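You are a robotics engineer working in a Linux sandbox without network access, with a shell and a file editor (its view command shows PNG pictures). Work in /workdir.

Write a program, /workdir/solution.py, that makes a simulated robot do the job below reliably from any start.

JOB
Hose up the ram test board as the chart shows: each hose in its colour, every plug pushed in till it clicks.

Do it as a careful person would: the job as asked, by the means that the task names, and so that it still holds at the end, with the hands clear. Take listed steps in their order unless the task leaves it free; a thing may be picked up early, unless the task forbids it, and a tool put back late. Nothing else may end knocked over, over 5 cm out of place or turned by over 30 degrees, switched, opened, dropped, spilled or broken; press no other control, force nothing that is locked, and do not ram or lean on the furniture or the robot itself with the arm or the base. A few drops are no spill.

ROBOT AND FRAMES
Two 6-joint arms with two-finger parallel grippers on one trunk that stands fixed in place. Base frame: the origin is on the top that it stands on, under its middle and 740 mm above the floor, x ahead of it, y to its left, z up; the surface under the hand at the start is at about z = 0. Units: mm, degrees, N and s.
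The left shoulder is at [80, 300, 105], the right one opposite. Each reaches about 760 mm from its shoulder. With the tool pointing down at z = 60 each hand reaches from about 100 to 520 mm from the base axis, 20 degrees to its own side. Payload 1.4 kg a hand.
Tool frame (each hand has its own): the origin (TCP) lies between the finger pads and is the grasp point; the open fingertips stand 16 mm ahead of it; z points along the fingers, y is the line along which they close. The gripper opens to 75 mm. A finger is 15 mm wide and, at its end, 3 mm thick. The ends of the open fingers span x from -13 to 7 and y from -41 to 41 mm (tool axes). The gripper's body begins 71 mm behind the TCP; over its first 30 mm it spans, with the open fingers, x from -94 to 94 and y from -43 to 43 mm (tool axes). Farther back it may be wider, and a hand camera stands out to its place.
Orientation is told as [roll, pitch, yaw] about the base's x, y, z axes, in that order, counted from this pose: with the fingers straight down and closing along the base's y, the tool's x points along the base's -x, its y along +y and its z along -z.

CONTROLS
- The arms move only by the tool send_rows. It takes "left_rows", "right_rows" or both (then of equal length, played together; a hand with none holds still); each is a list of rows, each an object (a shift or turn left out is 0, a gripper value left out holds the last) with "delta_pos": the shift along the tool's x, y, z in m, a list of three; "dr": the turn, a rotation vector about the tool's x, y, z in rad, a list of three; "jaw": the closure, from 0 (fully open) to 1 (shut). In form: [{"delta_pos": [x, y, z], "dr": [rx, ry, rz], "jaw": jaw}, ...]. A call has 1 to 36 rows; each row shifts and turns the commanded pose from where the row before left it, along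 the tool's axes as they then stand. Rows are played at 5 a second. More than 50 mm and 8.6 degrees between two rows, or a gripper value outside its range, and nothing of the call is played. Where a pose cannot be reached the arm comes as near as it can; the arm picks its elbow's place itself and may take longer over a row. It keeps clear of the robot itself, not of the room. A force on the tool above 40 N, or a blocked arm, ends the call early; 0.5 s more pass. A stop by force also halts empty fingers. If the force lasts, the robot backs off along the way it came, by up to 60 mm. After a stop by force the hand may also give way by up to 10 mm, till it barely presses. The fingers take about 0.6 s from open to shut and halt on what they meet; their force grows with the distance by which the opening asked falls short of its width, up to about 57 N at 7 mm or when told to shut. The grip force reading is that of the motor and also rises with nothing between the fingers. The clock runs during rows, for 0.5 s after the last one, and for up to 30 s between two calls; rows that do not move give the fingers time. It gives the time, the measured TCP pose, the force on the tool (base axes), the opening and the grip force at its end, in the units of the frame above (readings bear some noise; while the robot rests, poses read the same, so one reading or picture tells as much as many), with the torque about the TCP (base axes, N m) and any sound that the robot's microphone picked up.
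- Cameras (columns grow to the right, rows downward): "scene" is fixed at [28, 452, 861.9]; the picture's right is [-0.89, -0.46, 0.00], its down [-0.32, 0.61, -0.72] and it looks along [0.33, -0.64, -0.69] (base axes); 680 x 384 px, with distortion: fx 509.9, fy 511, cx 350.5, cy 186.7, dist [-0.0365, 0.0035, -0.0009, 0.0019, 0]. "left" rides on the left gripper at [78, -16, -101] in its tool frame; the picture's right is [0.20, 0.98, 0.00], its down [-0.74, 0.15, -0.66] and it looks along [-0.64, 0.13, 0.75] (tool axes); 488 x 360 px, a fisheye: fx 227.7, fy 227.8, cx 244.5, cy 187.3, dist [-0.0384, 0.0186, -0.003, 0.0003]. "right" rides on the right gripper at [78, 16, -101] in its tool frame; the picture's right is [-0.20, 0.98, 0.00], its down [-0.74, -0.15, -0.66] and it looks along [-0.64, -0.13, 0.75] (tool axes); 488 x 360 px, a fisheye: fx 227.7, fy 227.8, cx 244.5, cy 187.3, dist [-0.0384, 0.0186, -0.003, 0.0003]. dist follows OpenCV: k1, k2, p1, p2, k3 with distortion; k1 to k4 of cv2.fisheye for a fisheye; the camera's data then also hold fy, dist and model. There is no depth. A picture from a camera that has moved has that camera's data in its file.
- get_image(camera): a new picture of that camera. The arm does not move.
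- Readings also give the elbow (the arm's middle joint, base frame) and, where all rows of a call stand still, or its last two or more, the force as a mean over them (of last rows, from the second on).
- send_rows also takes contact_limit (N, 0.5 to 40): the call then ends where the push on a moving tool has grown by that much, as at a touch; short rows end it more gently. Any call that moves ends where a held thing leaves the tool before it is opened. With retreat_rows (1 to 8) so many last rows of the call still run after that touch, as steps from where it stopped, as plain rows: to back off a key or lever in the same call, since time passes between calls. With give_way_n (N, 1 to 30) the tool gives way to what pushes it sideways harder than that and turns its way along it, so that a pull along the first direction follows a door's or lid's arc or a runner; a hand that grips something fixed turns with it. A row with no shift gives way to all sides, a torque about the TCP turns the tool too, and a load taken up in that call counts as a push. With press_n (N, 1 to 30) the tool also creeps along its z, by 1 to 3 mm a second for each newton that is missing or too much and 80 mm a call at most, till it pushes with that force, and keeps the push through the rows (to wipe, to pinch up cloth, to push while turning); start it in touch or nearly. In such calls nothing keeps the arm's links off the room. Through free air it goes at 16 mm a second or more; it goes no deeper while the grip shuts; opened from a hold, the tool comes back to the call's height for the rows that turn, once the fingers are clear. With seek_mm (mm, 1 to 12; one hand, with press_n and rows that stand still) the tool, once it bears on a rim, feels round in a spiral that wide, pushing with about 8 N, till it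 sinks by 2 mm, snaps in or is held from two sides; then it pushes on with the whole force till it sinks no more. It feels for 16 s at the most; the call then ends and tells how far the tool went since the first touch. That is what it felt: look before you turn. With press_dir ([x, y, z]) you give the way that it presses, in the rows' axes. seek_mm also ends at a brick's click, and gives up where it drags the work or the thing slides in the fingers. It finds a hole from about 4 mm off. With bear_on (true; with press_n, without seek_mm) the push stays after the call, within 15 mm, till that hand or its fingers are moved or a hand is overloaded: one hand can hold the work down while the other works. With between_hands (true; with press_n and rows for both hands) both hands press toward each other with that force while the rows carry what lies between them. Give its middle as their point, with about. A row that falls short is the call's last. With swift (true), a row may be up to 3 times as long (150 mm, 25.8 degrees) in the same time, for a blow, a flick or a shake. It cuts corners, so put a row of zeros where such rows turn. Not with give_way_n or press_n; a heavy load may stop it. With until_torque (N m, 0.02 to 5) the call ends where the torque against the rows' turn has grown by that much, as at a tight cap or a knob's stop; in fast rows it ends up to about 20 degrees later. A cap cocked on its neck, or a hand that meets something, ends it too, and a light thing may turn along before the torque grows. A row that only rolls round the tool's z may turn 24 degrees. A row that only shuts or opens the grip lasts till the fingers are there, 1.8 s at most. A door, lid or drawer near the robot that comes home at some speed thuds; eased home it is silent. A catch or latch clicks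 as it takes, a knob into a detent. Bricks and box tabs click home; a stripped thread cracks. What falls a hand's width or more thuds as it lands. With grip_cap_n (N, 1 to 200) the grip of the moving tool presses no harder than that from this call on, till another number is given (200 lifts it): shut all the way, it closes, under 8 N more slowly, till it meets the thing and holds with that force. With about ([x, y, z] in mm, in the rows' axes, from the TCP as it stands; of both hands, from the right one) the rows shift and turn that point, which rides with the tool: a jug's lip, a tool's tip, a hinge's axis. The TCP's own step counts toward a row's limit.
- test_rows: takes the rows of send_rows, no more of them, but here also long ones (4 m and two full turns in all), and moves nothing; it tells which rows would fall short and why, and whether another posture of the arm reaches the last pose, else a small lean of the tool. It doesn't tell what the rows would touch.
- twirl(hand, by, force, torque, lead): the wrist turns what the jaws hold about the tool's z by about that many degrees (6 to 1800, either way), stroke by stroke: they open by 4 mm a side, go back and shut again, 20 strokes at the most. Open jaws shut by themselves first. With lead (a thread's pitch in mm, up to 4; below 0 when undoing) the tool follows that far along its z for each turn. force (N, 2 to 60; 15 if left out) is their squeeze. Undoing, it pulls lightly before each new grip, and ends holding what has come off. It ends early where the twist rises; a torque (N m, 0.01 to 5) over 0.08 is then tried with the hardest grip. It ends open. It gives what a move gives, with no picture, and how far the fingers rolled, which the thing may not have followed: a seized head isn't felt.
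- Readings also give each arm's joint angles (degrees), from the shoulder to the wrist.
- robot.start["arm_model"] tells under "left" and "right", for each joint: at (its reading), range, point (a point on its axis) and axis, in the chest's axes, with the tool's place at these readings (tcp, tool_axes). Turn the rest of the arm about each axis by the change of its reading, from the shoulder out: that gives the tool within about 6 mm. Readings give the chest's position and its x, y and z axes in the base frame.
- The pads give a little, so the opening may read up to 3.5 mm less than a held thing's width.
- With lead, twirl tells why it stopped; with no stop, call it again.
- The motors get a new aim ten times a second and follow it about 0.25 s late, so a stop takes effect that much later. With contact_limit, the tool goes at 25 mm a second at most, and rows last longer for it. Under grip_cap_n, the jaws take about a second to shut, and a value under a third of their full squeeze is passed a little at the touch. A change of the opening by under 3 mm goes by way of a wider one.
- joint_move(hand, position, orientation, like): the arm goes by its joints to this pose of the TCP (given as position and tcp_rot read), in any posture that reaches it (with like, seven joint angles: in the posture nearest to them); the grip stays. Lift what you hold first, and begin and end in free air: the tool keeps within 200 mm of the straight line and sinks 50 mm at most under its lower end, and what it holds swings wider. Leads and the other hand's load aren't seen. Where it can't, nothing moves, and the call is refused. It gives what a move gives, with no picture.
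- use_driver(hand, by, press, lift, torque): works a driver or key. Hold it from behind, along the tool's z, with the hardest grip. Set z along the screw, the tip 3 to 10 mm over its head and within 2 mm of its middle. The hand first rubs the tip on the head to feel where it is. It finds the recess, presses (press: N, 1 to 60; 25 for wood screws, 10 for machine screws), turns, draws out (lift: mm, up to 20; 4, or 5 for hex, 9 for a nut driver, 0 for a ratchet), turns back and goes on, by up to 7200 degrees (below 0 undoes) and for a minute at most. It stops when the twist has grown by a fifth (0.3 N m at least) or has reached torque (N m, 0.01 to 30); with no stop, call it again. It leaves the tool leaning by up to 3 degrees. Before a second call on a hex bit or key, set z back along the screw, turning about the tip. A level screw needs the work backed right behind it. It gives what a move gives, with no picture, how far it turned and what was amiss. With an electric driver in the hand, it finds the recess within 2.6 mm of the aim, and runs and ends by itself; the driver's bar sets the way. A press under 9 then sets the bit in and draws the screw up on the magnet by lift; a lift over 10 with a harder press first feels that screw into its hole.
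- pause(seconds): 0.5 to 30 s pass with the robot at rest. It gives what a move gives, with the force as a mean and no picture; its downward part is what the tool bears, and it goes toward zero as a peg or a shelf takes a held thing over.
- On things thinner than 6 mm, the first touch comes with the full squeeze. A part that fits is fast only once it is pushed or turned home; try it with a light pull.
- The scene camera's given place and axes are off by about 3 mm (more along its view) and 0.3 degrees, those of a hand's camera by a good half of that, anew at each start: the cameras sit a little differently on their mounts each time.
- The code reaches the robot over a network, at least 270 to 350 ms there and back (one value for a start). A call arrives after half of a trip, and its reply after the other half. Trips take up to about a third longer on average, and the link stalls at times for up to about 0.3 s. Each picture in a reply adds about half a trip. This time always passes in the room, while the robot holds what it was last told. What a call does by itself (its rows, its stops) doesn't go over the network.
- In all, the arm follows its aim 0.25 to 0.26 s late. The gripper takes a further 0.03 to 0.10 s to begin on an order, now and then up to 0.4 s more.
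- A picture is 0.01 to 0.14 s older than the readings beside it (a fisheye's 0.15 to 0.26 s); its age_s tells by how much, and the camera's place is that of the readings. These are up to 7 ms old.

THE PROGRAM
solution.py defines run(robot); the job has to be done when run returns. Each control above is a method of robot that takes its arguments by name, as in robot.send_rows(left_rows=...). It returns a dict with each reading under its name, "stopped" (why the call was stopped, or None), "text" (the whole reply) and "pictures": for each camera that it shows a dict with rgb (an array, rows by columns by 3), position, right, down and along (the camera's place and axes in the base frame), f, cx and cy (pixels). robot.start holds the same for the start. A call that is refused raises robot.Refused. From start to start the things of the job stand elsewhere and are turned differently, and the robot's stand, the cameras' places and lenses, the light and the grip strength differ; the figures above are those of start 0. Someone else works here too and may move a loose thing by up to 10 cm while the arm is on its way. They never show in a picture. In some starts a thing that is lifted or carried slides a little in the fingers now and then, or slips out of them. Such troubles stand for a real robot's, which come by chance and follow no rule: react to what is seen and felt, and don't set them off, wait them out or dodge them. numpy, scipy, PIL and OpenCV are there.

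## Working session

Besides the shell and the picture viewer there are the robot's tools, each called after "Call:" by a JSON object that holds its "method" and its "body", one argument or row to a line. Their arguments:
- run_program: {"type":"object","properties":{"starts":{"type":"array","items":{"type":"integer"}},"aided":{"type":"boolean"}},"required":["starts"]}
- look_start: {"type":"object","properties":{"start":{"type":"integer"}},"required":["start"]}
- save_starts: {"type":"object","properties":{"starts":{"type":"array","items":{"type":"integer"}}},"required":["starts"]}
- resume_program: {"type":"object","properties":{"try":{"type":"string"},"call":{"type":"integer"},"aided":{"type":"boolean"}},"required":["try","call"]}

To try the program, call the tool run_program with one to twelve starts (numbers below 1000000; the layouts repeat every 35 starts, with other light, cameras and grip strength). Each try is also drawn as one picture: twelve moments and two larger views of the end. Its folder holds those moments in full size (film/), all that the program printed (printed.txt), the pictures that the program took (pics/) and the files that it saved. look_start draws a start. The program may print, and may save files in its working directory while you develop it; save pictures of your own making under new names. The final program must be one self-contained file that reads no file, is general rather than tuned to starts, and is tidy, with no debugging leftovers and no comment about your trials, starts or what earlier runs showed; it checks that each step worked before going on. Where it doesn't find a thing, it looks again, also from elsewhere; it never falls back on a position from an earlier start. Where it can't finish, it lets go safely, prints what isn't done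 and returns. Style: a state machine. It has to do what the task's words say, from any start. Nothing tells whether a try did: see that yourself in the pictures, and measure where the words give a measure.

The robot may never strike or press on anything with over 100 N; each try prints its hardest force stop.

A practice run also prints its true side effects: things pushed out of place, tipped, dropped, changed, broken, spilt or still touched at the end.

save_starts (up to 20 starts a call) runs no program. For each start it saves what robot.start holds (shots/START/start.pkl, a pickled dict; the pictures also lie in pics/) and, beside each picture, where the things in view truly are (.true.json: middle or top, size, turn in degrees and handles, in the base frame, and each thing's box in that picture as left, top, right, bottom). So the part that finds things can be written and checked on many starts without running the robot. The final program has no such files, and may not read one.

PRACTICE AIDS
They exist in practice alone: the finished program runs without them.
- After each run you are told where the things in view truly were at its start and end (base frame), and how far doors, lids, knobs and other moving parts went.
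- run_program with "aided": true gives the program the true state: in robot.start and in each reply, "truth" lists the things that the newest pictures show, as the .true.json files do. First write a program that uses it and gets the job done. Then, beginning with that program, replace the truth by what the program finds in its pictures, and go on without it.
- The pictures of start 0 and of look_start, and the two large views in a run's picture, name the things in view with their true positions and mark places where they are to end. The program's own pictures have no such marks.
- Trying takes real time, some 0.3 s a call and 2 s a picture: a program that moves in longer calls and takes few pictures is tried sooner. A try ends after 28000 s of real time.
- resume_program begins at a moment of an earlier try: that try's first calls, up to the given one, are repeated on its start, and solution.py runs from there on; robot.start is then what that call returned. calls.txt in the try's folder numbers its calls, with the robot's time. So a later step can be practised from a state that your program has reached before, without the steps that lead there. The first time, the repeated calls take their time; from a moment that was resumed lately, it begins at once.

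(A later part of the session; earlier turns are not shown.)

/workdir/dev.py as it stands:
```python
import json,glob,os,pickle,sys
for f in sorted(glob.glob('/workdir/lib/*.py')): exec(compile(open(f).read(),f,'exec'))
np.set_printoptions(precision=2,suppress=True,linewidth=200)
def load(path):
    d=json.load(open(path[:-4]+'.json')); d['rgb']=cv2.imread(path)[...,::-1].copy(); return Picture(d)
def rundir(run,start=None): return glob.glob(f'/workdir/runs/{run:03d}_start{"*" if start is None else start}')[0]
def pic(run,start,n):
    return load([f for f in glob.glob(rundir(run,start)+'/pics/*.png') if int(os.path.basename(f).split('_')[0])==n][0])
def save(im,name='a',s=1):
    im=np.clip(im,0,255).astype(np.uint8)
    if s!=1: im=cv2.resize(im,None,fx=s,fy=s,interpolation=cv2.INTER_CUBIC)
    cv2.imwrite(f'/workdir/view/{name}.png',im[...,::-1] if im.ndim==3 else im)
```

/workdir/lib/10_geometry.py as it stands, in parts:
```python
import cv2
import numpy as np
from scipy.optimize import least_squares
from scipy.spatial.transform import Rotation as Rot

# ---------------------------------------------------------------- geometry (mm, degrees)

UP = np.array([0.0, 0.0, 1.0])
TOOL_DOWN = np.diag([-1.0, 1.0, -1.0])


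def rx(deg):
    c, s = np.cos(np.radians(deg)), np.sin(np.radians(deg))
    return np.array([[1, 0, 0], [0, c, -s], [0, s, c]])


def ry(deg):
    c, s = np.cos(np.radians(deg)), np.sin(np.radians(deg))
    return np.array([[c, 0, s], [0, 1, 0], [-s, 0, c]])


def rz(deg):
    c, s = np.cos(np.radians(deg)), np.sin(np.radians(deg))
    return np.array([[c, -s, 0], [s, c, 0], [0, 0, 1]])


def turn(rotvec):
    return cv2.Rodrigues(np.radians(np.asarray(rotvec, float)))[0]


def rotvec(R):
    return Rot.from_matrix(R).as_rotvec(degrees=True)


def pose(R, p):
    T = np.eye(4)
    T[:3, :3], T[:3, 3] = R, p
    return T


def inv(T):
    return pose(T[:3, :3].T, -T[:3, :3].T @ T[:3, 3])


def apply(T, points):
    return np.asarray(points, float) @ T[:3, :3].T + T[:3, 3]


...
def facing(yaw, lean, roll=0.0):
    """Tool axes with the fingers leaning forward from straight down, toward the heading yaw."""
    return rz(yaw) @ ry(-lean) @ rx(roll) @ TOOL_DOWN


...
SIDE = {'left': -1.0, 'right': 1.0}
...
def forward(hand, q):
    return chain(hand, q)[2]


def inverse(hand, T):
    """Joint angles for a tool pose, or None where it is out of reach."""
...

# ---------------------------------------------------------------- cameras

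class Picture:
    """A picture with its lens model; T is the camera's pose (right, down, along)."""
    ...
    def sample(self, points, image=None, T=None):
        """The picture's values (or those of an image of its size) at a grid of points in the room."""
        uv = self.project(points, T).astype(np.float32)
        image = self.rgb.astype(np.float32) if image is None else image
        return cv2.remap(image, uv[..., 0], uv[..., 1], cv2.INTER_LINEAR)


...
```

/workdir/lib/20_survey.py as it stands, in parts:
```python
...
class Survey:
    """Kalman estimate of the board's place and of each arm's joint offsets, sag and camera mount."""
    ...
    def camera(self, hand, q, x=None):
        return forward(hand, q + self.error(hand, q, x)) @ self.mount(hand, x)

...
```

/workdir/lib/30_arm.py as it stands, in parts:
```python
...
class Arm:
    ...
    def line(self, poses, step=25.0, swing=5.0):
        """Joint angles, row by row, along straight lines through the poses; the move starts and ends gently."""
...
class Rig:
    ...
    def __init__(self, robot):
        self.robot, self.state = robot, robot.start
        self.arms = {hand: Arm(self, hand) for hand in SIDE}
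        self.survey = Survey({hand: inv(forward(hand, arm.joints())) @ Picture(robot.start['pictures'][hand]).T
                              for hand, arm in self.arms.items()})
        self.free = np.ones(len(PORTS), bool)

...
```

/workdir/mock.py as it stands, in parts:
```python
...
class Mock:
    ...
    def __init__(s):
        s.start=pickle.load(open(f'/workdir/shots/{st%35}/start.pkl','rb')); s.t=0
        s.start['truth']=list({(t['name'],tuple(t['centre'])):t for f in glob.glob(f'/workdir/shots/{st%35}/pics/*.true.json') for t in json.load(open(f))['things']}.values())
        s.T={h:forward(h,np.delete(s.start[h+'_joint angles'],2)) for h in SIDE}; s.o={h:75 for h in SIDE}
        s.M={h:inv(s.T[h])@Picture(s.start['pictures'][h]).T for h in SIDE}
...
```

View /workdir/view/a.png

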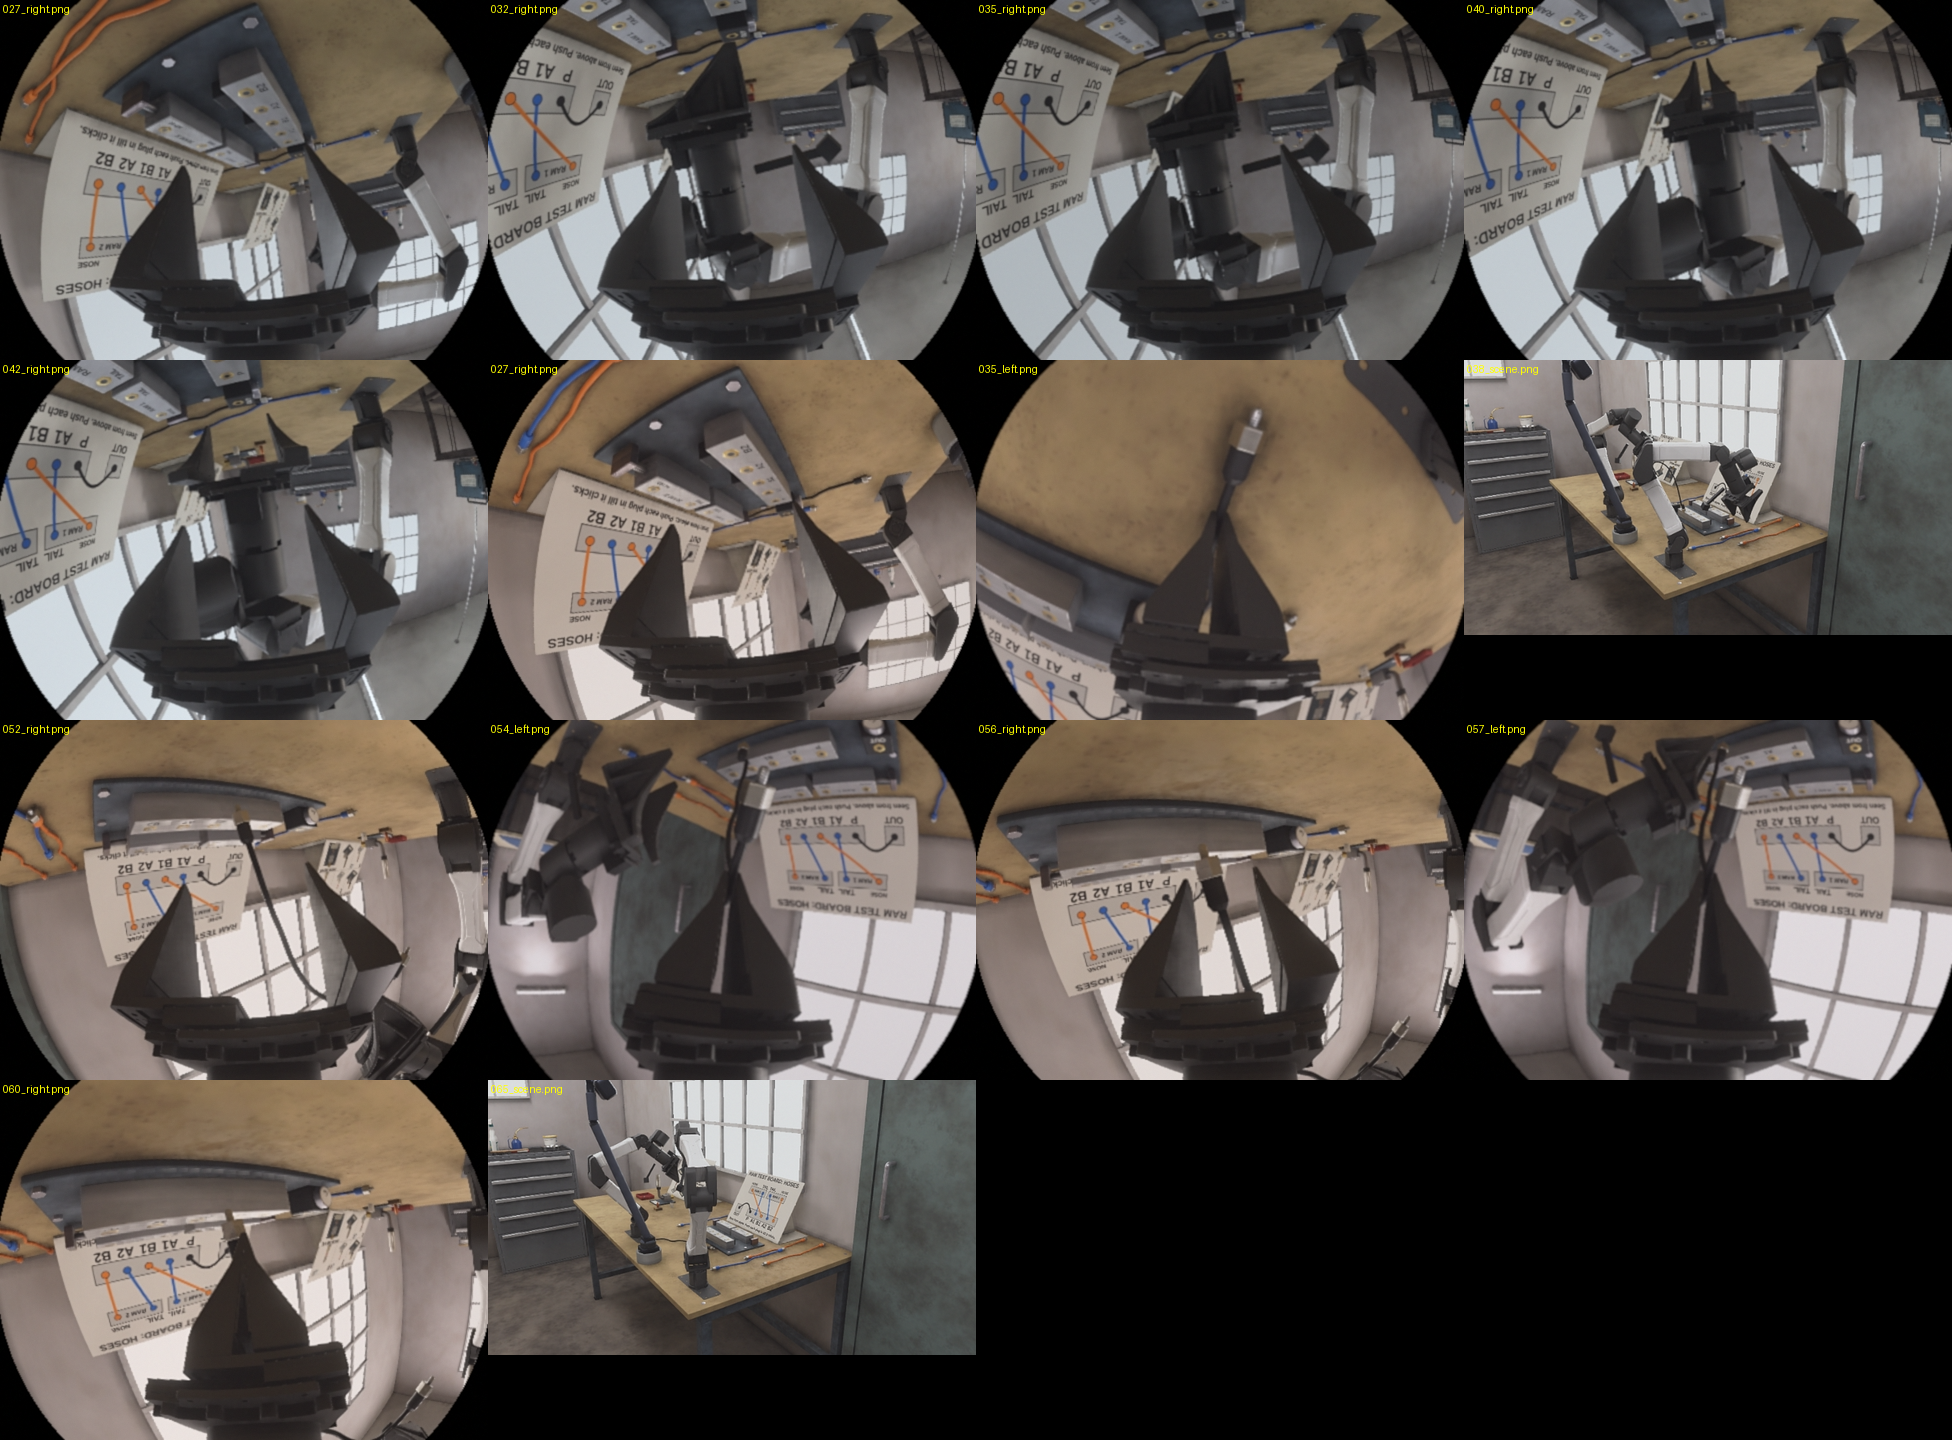

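```bash
cd /workdir; cat > t9.py <<'E'
from dev import *
d=pickle.load(open('shots/3/start.pkl','rb'))
S=Survey({h:inv(forward(h,np.delete(d[h+'_joint angles'],2)))@Picture(d['pictures'][h]).T for h in SIDE})
S.x[S.JOINTS['right']]=[0.8,-0.6,-0.7,-1,0.2,2.1]
ims=[]
for n,yaw,ax,off in ((35,0,0,-10),(40,-90,1,-10),(42,-90,1,-10)):
    p=pic(9,3,n); p.T=S.camera('right',inverse('right',p.T@inv(S.mounts['right'])))
    T=pose(facing(yaw,0),[330,130,110])
    a,z=np.meshgrid(np.arange(-140,140,.5),np.arange(-290,40,.5)); P=np.zeros(a.shape+(3,)); P[...,ax]=a; P[...,2]=z; P[...,1-ax]=off
    im=(255*(p.sample(apply(T,P))/255)**.5).astype(np.uint8)
    for v in range(-100,101,50): cv2.line(im,((v+140)*2,0),((v+140)*2,660),(255,0,0),1); cv2.putText(im,str(v),((v+140)*2,12),0,.4,(255,0,0))
    for v in range(-250,1,50): cv2.line(im,(0,(v+290)*2),(560,(v+290)*2),(255,0,0),1); cv2.putText(im,str(v),(0,(v+290)*2),0,.4,(255,0,0))
    ims.append(im)
save(np.hstack(ims))
E
python3 t9.py; python3 - <<'E'
import json,glob
for i in range(35):
    T={(t['name'],tuple(t['centre'])):t for f in glob.glob(f'/workdir/shots/{i}/pics/*.true.json') for t in json.load(open(f))['things']}
    print(i,[(t['centre'][:2],t['yaw']) for t in T.values() if t['name']=='hose chart'],min([t['centre'][1] for t in T.values() if 'hose' not in t['name']]+[999]),end='; ')
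print([t for t in T.values() if 'chart' in t['name']])
E
```

```text
0 [] 355.0; 1 [] 455.0; 2 [([609.0, 23.0], -90.0)] 999; 3 [([629.0, 35.0], -90.0)] 999; 4 [] 555.0; 5 [([629.0, 35.0], -90.0)] 999; 6 [] 405.0; 7 [([481.0, -115.0], -90.0)] 999; 8 [] 455.0; 9 [] 655.0; 10 [([629.0, 35.0], -90.0)] 655.0; 11 [([629.0, 35.0], -90.0)] 999; 12 [([610.0, 28.0], -91.0)] 655.0; 13 [([629.0, 35.0], -90.0)] 999; 14 [([629.0, 35.0], -90.0)] 999; 15 [([601.0, 32.0], -90.0)] 999; 16 [] 505.0; 17 [] 505.0; 18 [] 405.0; 19 [([629.0, 35.0], -90.0)] 999; 20 [([623.0, 28.0], -88.0)] 999; 21 [] 555.0; 22 [] 999; 23 [([629.0, 35.0], -90.0)] 655.0; 24 [] 555.0; 25 [] 505.0; 26 [] 455.0; 27 [([627.0, 28.0], -89.0)] 655.0; 28 [([473.0, -176.0], -90.0)] 999; 29 [([479.0, -15.0], -90.0)] 605.0; 30 [] 355.0; 31 [] 505.0; 32 [] 555.0; 33 [] 405.0; 34 [([452.0, -121.0], -88.0)] 999; [{'name': 'hose chart', 'centre': [452.0, -121.0, 133.0], 'size': [420.0, 193.0, 265.0], 'yaw': -88.0, 'tilt': 0, 'foot_top_z': [0.0, 265.0], 'box': [-6, 20, 125, 244]}]
```

View /workdir/view/a.png

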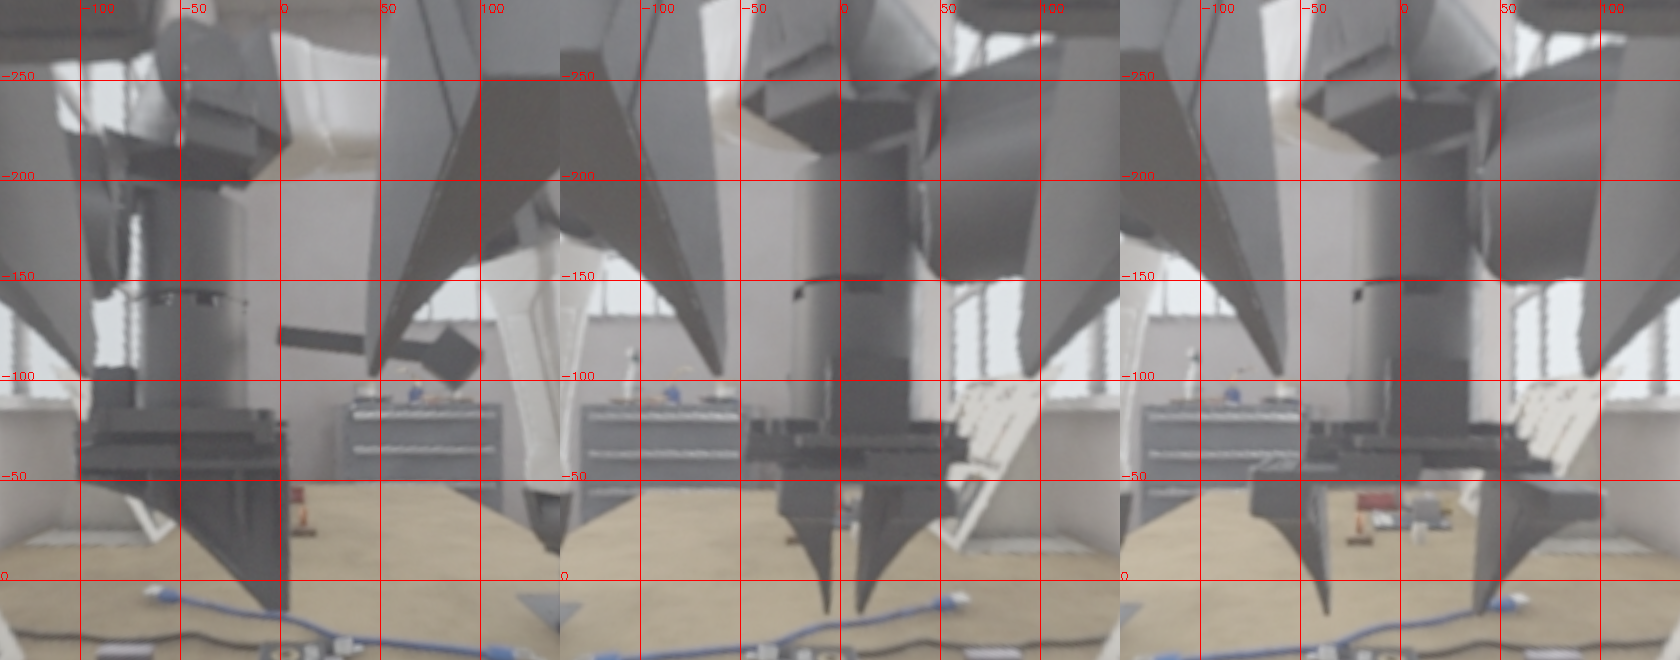

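```bash
cd /workdir/lib; python3 - <<'E'
s=open('10_geometry.py').read()
cam=s[s.index('# ---------------------------------------------------------------- cameras'):]
head='''import cv2
import numpy as np
from scipy.optimize import least_squares
from scipy.spatial.transform import Rotation as Rot

# ---------------------------------------------------------------- geometry (mm, degrees); most of it works on stacks

UP = np.array([0.0, 0.0, 1.0])
TOOL_DOWN = np.diag([-1.0, 1.0, -1.0])


def about(axis, deg):
    """Rotation about the x, y or z axis (0, 1, 2)."""
    a, i, j = np.radians(deg), (axis + 1) % 3, (axis + 2) % 3
    R = np.zeros(np.shape(a) + (3, 3))
    R[..., axis, axis] = 1
    R[..., i, i] = R[..., j, j] = np.cos(a)
    R[..., j, i], R[..., i, j] = np.sin(a), -np.sin(a)
    return R


def turn(vector):
    return cv2.Rodrigues(np.radians(np.asarray(vector, float)))[0]


def rotvec(R):
    return Rot.from_matrix(R).as_rotvec(degrees=True)


def pose(R, p):
    T = np.zeros(np.broadcast_shapes(np.shape(R)[:-2], np.shape(p)[:-1]) + (4, 4))
    T[..., :3, :3], T[..., :3, 3], T[..., 3, 3] = R, p, 1
    return T


def inv(T):
    R = np.swapaxes(T[..., :3, :3], -1, -2)
    return pose(R, -(R @ T[..., :3, 3:])[..., 0])


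def apply(T, points):
    """Points given in the frame T; for a stack of frames, a list of points for each."""
    origin = T[:3, 3] if T.ndim == 2 else T[..., None, :3, 3]
    return np.asarray(points, float) @ np.swapaxes(T[..., :3, :3], -1, -2) + origin


def shifted(T, by):
    return pose(T[..., :3, :3], T[..., :3, 3] + by)


def nudged(T, step):
    """T turned (first three numbers) and shifted (last three) along its own axes."""
    return T @ pose(turn(step[:3]), step[3:6])


def between(A, B, t):
    return pose(A[:3, :3] @ turn(t * rotvec(A[:3, :3].T @ B[:3, :3])), A[:3, 3] + t * (B[:3, 3] - A[:3, 3]))


def gap(A, B):
    """Distance and angle between two poses."""
    cos = ((A[..., :3, :3] * B[..., :3, :3]).sum((-1, -2)) - 1) / 2
    return norm(A[..., :3, 3] - B[..., :3, 3]), np.degrees(np.arccos(np.clip(cos, -1, 1)))


def norm(v):
    return np.sqrt(dot(v, v))


def dot(a, b):
    return np.einsum('...i,...i', a, b)


def unit(v):
    v = np.asarray(v, float)
    return v / np.maximum(norm(v), 1e-9)[..., None]


def heading(v):
    return np.degrees(np.arctan2(v[..., 1], v[..., 0]))


def toward(deg):
    return about(2, deg)[..., 0]


def wrap(deg):
    return (deg + 180) % 360 - 180


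def facing(yaw, lean, roll=0.0):
    """Tool axes with the fingers leaning forward from straight down, toward the heading yaw."""
    return about(2, yaw) @ about(1, -lean) @ TOOL_DOWN @ about(2, roll)


def jacobian(f, x, step):
    y = f(x)
    return y, np.array([(f(x + step * e) - y) / step for e in np.eye(len(x))]).T


# ---------------------------------------------------------------- arm kinematics

SIDE = {'left': -1.0, 'right': 1.0}
OTHER = {'left': 'right', 'right': 'left'}
LOW = np.array([-148.0, -88.0, 2.0, -88.0, 2.0, -118.0])
HIGH = np.array([173.0, 118.0, 175.0, 88.0, 178.0, 118.0])
UPPER_ARM, FOREARM, WRIST_LINK = 264.0, np.array([245.0, 0.0, 60.0]), 74.0
FLANGE = np.array([[0.0, 0.0, 1.0], [0.0, 1.0, 0.0], [-1.0, 0.0, 0.0]])
WRIST_TO_TCP = np.array([44.0, 0.0, 166.3])


def foot(hand):
    return np.array([60.0, -300.0 * SIDE[hand], 105.0])


def chain(hand, q):
    """The places of shoulder, elbow and the two wrist joints, their axes, and the tool's pose."""
    s, q = SIDE[hand], np.moveaxis(np.asarray(q, float), -1, 0)
    R = about(2, s * q[0])
    across, shoulder = R[..., 1], foot(hand) + 20 * R[..., 0]
    R = R @ about(1, q[1])
    elbow = shoulder + UPPER_ARM * R[..., 2]
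    R = R @ about(1, q[2] - 90)
    bend = elbow + R @ FOREARM
    R = R @ about(1, q[3])
    wrist, swing = bend + WRIST_LINK * R[..., 0], -s * R[..., 2]
    R = R @ about(2, -s * (q[4] - 90)) @ about(0, s * q[5]) @ FLANGE
    return (np.stack([shoulder, elbow, bend, wrist], -2), np.stack([across, across, across, swing], -2),
            pose(R, wrist + R @ WRIST_TO_TCP))


def forward(hand, q):
    return chain(hand, q)[2]


def inverse(hand, T):
    """Joint angles for a tool pose; where it is out of reach, the elbow's lies beyond its range."""
    s, R = SIDE[hand], T[..., :3, :3]
    wrist = T[..., :3, 3] - R @ WRIST_TO_TCP - foot(hand)
    base = heading(wrist)
    M = about(2, -base) @ R @ FLANGE.T
    swing = np.arcsin(np.clip(M[..., 1, 0], -1, 1))
    dip, roll = np.arctan2(-M[..., 2, 0], M[..., 0, 0]), np.arctan2(-M[..., 1, 2], M[..., 1, 1])
    r, z = norm(wrist[..., :2]) - 20 - WRIST_LINK * np.cos(dip), wrist[..., 2] + WRIST_LINK * np.sin(dip)
    a, b, d = UPPER_ARM, norm(FOREARM), np.hypot(r, z)
    lift = np.arctan2(r, z) - np.arccos(np.clip((a * a + d * d - b * b) / (2 * a * d), -1, 1))
    elbow = np.arccos(np.clip((d * d - a * a - b * b) / (-2 * a * b), -1, 1)) + np.arctan2(FOREARM[2], FOREARM[0])
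    elbow = np.pi - elbow + 2 * np.arctan2(FOREARM[2], FOREARM[0]) - (np.pi - 2 * (elbow - np.arctan2(FOREARM[2], FOREARM[0])))
    return np.degrees(np.stack([s * np.radians(base), lift, elbow, dip - lift - elbow + np.pi / 2,
                                np.pi / 2 - s * swing, s * roll], -1))


def gravity_torques(hand, q):
    """Rough load (N m) on the four joints that gravity bends."""
    joints, axes, T = chain(hand, q)
    shoulder, elbow, bend, wrist = np.moveaxis(joints, -2, 0)
    centres = np.stack([(shoulder + elbow) / 2, (elbow + bend) / 2, wrist, wrist + 10 * T[..., :3, 2],
                        wrist + T[..., :3, :3] @ [5, 0, 75]], -2)
    carried = np.triu(np.tile([1.4, 1.0, 0.45, 0.4, 0.7], (4, 1)))
    levers = carried @ centres - carried.sum(1)[:, None] * joints
    return 9.81e-3 * (levers[..., 0] * axes[..., 1] - levers[..., 1] * axes[..., 0])


'''
head=head.replace('''    elbow = np.arccos(np.clip((d * d - a * a - b * b) / (-2 * a * b), -1, 1)) + np.arctan2(FOREARM[2], FOREARM[0])
    elbow = np.pi - elbow + 2 * np.arctan2(FOREARM[2], FOREARM[0]) - (np.pi - 2 * (elbow - np.arctan2(FOREARM[2], FOREARM[0])))
''','''    elbow = np.arccos(np.clip((d * d - a * a - b * b) / (2 * a * b), -1, 1)) + np.arctan2(FOREARM[2], FOREARM[0])
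''')
open('10_new.txt','w').write(head+cam)
E
cp 10_geometry.py /tmp/old_geo.py; mv 10_new.txt 10_geometry.py; cd ..; python3 - <<'E'
import runpy,numpy as np,time
O=runpy.run_path('/tmp/old_geo.py'); N=runpy.run_path('lib/10_geometry.py')
np.set_printoptions(precision=2,suppress=True,linewidth=200)
q=np.array([10,20,80,30,70,40.])
for h in ('left','right'):
    T=O['forward'](h,q); print(abs(N['forward'](h,q)-T).max(),N['inverse'](h,T),O['gravity_torques'](h,q),N['gravity_torques'](h,np.array([q,q]))[1])
for r in (400,500,600,650,680,700,750,800): print(r,N['inverse']('right',N['pose'](N['facing'](0,55),[60+r,-300,60])))
t=time.time(); [N['forward'](h,q) for i in range(1000)]; print(time.time()-t)
E
```

```text
0.0 [10. 20. 80. 30. 70. 40.] [9.18 6.3  1.24 0.14] [9.18 6.3  1.24 0.14]
0.0 [10. 20. 80. 30. 70. 40.] [9.18 6.3  1.24 0.14] [9.18 6.3  1.24 0.14]
400 [  0.    -1.   137.15 -11.14  90.    -0.  ]
500 [  0.    19.19 113.1   -7.29  90.    -0.  ]
600 [ 0.   39.41 81.68  3.92 90.   -0.  ]
650 [ 0.   52.11 59.22 13.66 90.   -0.  ]
680 [ 0.   63.57 37.6  23.82 90.   -0.  ]
700 [ 0.   75.78 13.76 35.46 90.   -0.  ]
750 [ 0.   77.   13.76 34.24 90.   -0.  ]
800 [ 0.   78.04 13.76 33.2  90.   -0.  ]
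0.2712836265563965
```

```bash
cd /workdir; ls; ls lib exp runs | head -80; wc -l lib/* exp/* mock.py dev.py mont.py; cat lib/10_geometry.py
```

```text
calib.pkl
dev.py
exp
k0.py
k1.py
k2.py
k3.py
lib
mk.sh
mock.py
mont.py
pics
ports0.py
runs
shots
solution.py
src
start0
t1.py
t2.py
t3.py
t4.py
t5.py
t6.py
t7.py
t8.py
t9.py
topview.py
view
exp:
00_dev.py
e1.py
e2.py

lib:
10_geometry.py
20_survey.py
30_arm.py

runs:
003_start3
004_start3
005_start11
005_start13
005_start14
005_start3
006_start0
006_start25
006_start3
006_start31
007_start108
007_start143
007_start178
007_start3
007_start38
007_start73
008_start143
008_start3
008_start73
009_start3
009_start46
  223 lib/10_geometry.py
  124 lib/20_survey.py
  133 lib/30_arm.py
   54 exp/00_dev.py
   37 exp/e1.py
   56 exp/e2.py
   36 mock.py
   12 dev.py
   22 mont.py
  697 total
import cv2
import numpy as np
from scipy.optimize import least_squares
from scipy.spatial.transform import Rotation as Rot

# ---------------------------------------------------------------- geometry (mm, degrees); most of it works on stacks

UP = np.array([0.0, 0.0, 1.0])
TOOL_DOWN = np.diag([-1.0, 1.0, -1.0])


def about(axis, deg):
    """Rotation about the x, y or z axis (0, 1, 2)."""
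    a, i, j = np.radians(deg), (axis + 1) % 3, (axis + 2) % 3
    R = np.zeros(np.shape(a) + (3, 3))
    R[..., axis, axis] = 1
    R[..., i, i] = R[..., j, j] = np.cos(a)
    R[..., j, i], R[..., i, j] = np.sin(a), -np.sin(a)
    return R


def turn(vector):
    return cv2.Rodrigues(np.radians(np.asarray(vector, float)))[0]


def rotvec(R):
    return Rot.from_matrix(R).as_rotvec(degrees=True)


def pose(R, p):
    T = np.zeros(np.broadcast_shapes(np.shape(R)[:-2], np.shape(p)[:-1]) + (4, 4))
    T[..., :3, :3], T[..., :3, 3], T[..., 3, 3] = R, p, 1
    return T


def inv(T):
    R = np.swapaxes(T[..., :3, :3], -1, -2)
    return pose(R, -(R @ T[..., :3, 3:])[..., 0])


def apply(T, points):
    """Points given in the frame T; for a stack of frames, a list of points for each."""
    origin = T[:3, 3] if T.ndim == 2 else T[..., None, :3, 3]
    return np.asarray(points, float) @ np.swapaxes(T[..., :3, :3], -1, -2) + origin


def shifted(T, by):
    return pose(T[..., :3, :3], T[..., :3, 3] + by)


def nudged(T, step):
    """T turned (first three numbers) and shifted (last three) along its own axes."""
    return T @ pose(turn(step[:3]), step[3:6])


def between(A, B, t):
    return pose(A[:3, :3] @ turn(t * rotvec(A[:3, :3].T @ B[:3, :3])), A[:3, 3] + t * (B[:3, 3] - A[:3, 3]))


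def gap(A, B):
    """Distance and angle between two poses."""
    cos = ((A[..., :3, :3] * B[..., :3, :3]).sum((-1, -2)) - 1) / 2
    return norm(A[..., :3, 3] - B[..., :3, 3]), np.degrees(np.arccos(np.clip(cos, -1, 1)))


def norm(v):
    return np.sqrt(dot(v, v))


def dot(a, b):
    return np.einsum('...i,...i', a, b)


def unit(v):
    v = np.asarray(v, float)
    return v / np.maximum(norm(v), 1e-9)[..., None]


def heading(v):
    return np.degrees(np.arctan2(v[..., 1], v[..., 0]))


def toward(deg):
    return about(2, deg)[..., 0]


def wrap(deg):
    return (deg + 180) % 360 - 180


def facing(yaw, lean, roll=0.0):
    """Tool axes with the fingers leaning forward from straight down, toward the heading yaw."""
    return about(2, yaw) @ about(1, -lean) @ TOOL_DOWN @ about(2, roll)


def jacobian(f, x, step):
    y = f(x)
    return y, np.array([(f(x + step * e) - y) / step for e in np.eye(len(x))]).T


# ---------------------------------------------------------------- arm kinematics

SIDE = {'left': -1.0, 'right': 1.0}
OTHER = {'left': 'right', 'right': 'left'}
LOW = np.array([-148.0, -88.0, 2.0, -88.0, 2.0, -118.0])
HIGH = np.array([173.0, 118.0, 175.0, 88.0, 178.0, 118.0])
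UPPER_ARM, FOREARM, WRIST_LINK = 264.0, np.array([245.0, 0.0, 60.0]), 74.0
FLANGE = np.array([[0.0, 0.0, 1.0], [0.0, 1.0, 0.0], [-1.0, 0.0, 0.0]])
WRIST_TO_TCP = np.array([44.0, 0.0, 166.3])


def foot(hand):
    return np.array([60.0, -300.0 * SIDE[hand], 105.0])


def chain(hand, q):
    """The places of shoulder, elbow and the two wrist joints, their axes, and the tool's pose."""
    s, q = SIDE[hand], np.moveaxis(np.asarray(q, float), -1, 0)
    R = about(2, s * q[0])
    across, shoulder = R[..., 1], foot(hand) + 20 * R[..., 0]
    R = R @ about(1, q[1])
    elbow = shoulder + UPPER_ARM * R[..., 2]
    R = R @ about(1, q[2] - 90)
    bend = elbow + R @ FOREARM
    R = R @ about(1, q[3])
    wrist, swing = bend + WRIST_LINK * R[..., 0], -s * R[..., 2]
    R = R @ about(2, -s * (q[4] - 90)) @ about(0, s * q[5]) @ FLANGE
    return (np.stack([shoulder, elbow, bend, wrist], -2), np.stack([across, across, across, swing], -2),
            pose(R, wrist + R @ WRIST_TO_TCP))


def forward(hand, q):
    return chain(hand, q)[2]


def inverse(hand, T):
    """Joint angles for a tool pose; where it is out of reach, the elbow's lies beyond its range."""
    s, R = SIDE[hand], T[..., :3, :3]
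    wrist = T[..., :3, 3] - R @ WRIST_TO_TCP - foot(hand)
    base = heading(wrist)
    M = about(2, -base) @ R @ FLANGE.T
    swing = np.arcsin(np.clip(M[..., 1, 0], -1, 1))
    dip, roll = np.arctan2(-M[..., 2, 0], M[..., 0, 0]), np.arctan2(-M[..., 1, 2], M[..., 1, 1])
    r, z = norm(wrist[..., :2]) - 20 - WRIST_LINK * np.cos(dip), wrist[..., 2] + WRIST_LINK * np.sin(dip)
    a, b, d = UPPER_ARM, norm(FOREARM), np.hypot(r, z)
    lift = np.arctan2(r, z) - np.arccos(np.clip((a * a + d * d - b * b) / (2 * a * d), -1, 1))
    elbow = np.arccos(np.clip((d * d - a * a - b * b) / (2 * a * b), -1, 1)) + np.arctan2(FOREARM[2], FOREARM[0])
    return np.degrees(np.stack([s * np.radians(base), lift, elbow, dip - lift - elbow + np.pi / 2,
                                np.pi / 2 - s * swing, s * roll], -1))


def gravity_torques(hand, q):
    """Rough load (N m) on the four joints that gravity bends."""
    joints, axes, T = chain(hand, q)
    shoulder, elbow, bend, wrist = np.moveaxis(joints, -2, 0)
    centres = np.stack([(shoulder + elbow) / 2, (elbow + bend) / 2, wrist, wrist + 10 * T[..., :3, 2],
                        wrist + T[..., :3, :3] @ [5, 0, 75]], -2)
    carried = np.triu(np.tile([1.4, 1.0, 0.45, 0.4, 0.7], (4, 1)))
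    levers = carried @ centres - carried.sum(1)[:, None] * joints
    return 9.81e-3 * (levers[..., 0] * axes[..., 1] - levers[..., 1] * axes[..., 0])


# ---------------------------------------------------------------- cameras

class Picture:
    """A picture with its lens model; T is the camera's pose (right, down, along)."""

    def __init__(self, data):
        self.rgb = data['rgb']
        self.f, self.centre = np.array([data['f'], data['fy']]), np.array([data['cx'], data['cy']])
        self.k, self.fisheye = np.array(data['dist'], float), data['model'] == 'fisheye'
        u, _, vt = np.linalg.svd(np.array([data['right'], data['down'], data['along']], float).T)
        self.T = pose(u @ vt, data['position'])

    def project(self, points, T=None):
        T = self.T if T is None else T
        d, k = (np.asarray(points, float) - T[:3, 3]) @ T[:3, :3], self.k
        x, y, z = d[..., 0], d[..., 1], d[..., 2]
        if self.fisheye:
            r = np.maximum(np.hypot(x, y), 1e-9)
            angle = np.arctan2(r, z)
            a2 = angle * angle
            g = angle * (1 + a2 * (k[0] + a2 * (k[1] + a2 * (k[2] + a2 * k[3])))) / r
            u, v = x * g, y * g
        else:
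            z = np.maximum(z, 1e-3)
            a, b = x / z, y / z
            r2 = a * a + b * b
            g = 1 + r2 * (k[0] + r2 * (k[1] + r2 * k[4]))
            u = a * g + 2 * k[2] * a * b + k[3] * (r2 + 2 * a * a)
            v = b * g + k[2] * (r2 + 2 * b * b) + 2 * k[3] * a * b
        return np.stack([u, v], -1) * self.f + self.centre

    def rays(self, pixels):
        m, k = (np.asarray(pixels, float) - self.centre) / self.f, self.k
        if self.fisheye:
            r = np.maximum(norm(m), 1e-9)
            angle = r
            for _ in range(8):
                a2 = angle * angle
                angle = r / (1 + a2 * (k[0] + a2 * (k[1] + a2 * (k[2] + a2 * k[3]))))
            d = np.concatenate([m * (np.sin(angle) / r)[..., None], np.cos(angle)[..., None]], -1)
        else:
            m = cv2.undistortPoints(m.reshape(-1, 1, 2), np.eye(3), k).reshape(m.shape)
            d = unit(np.concatenate([m, np.ones(m.shape[:-1] + (1,))], -1))
        return d @ self.T[:3, :3].T

    def on_level(self, pixels, z):
        """Where the rays through these pixels meet the level z."""
        d, eye = self.rays(pixels), self.T[:3, 3]
        return eye + d * ((z - eye[2]) / np.minimum(d[..., 2], -1e-3))[..., None]

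    def sample(self, points, image=None, T=None):
        """The picture's values (or those of an image of its size) at a grid of points in the room."""
        uv = self.project(points, T).astype(np.float32)
        image = self.rgb.astype(np.float32) if image is None else image
        return cv2.remap(image, uv[..., 0], uv[..., 1], cv2.INTER_LINEAR)


def level_grid(centre, half_x, half_y, step):
    x, y = np.meshgrid(np.arange(-half_x, half_x + 1e-6, step), np.arange(-half_y, half_y + 1e-6, step), indexing='ij')
    return np.stack([x, y, np.zeros_like(x)], -1) + centre
```

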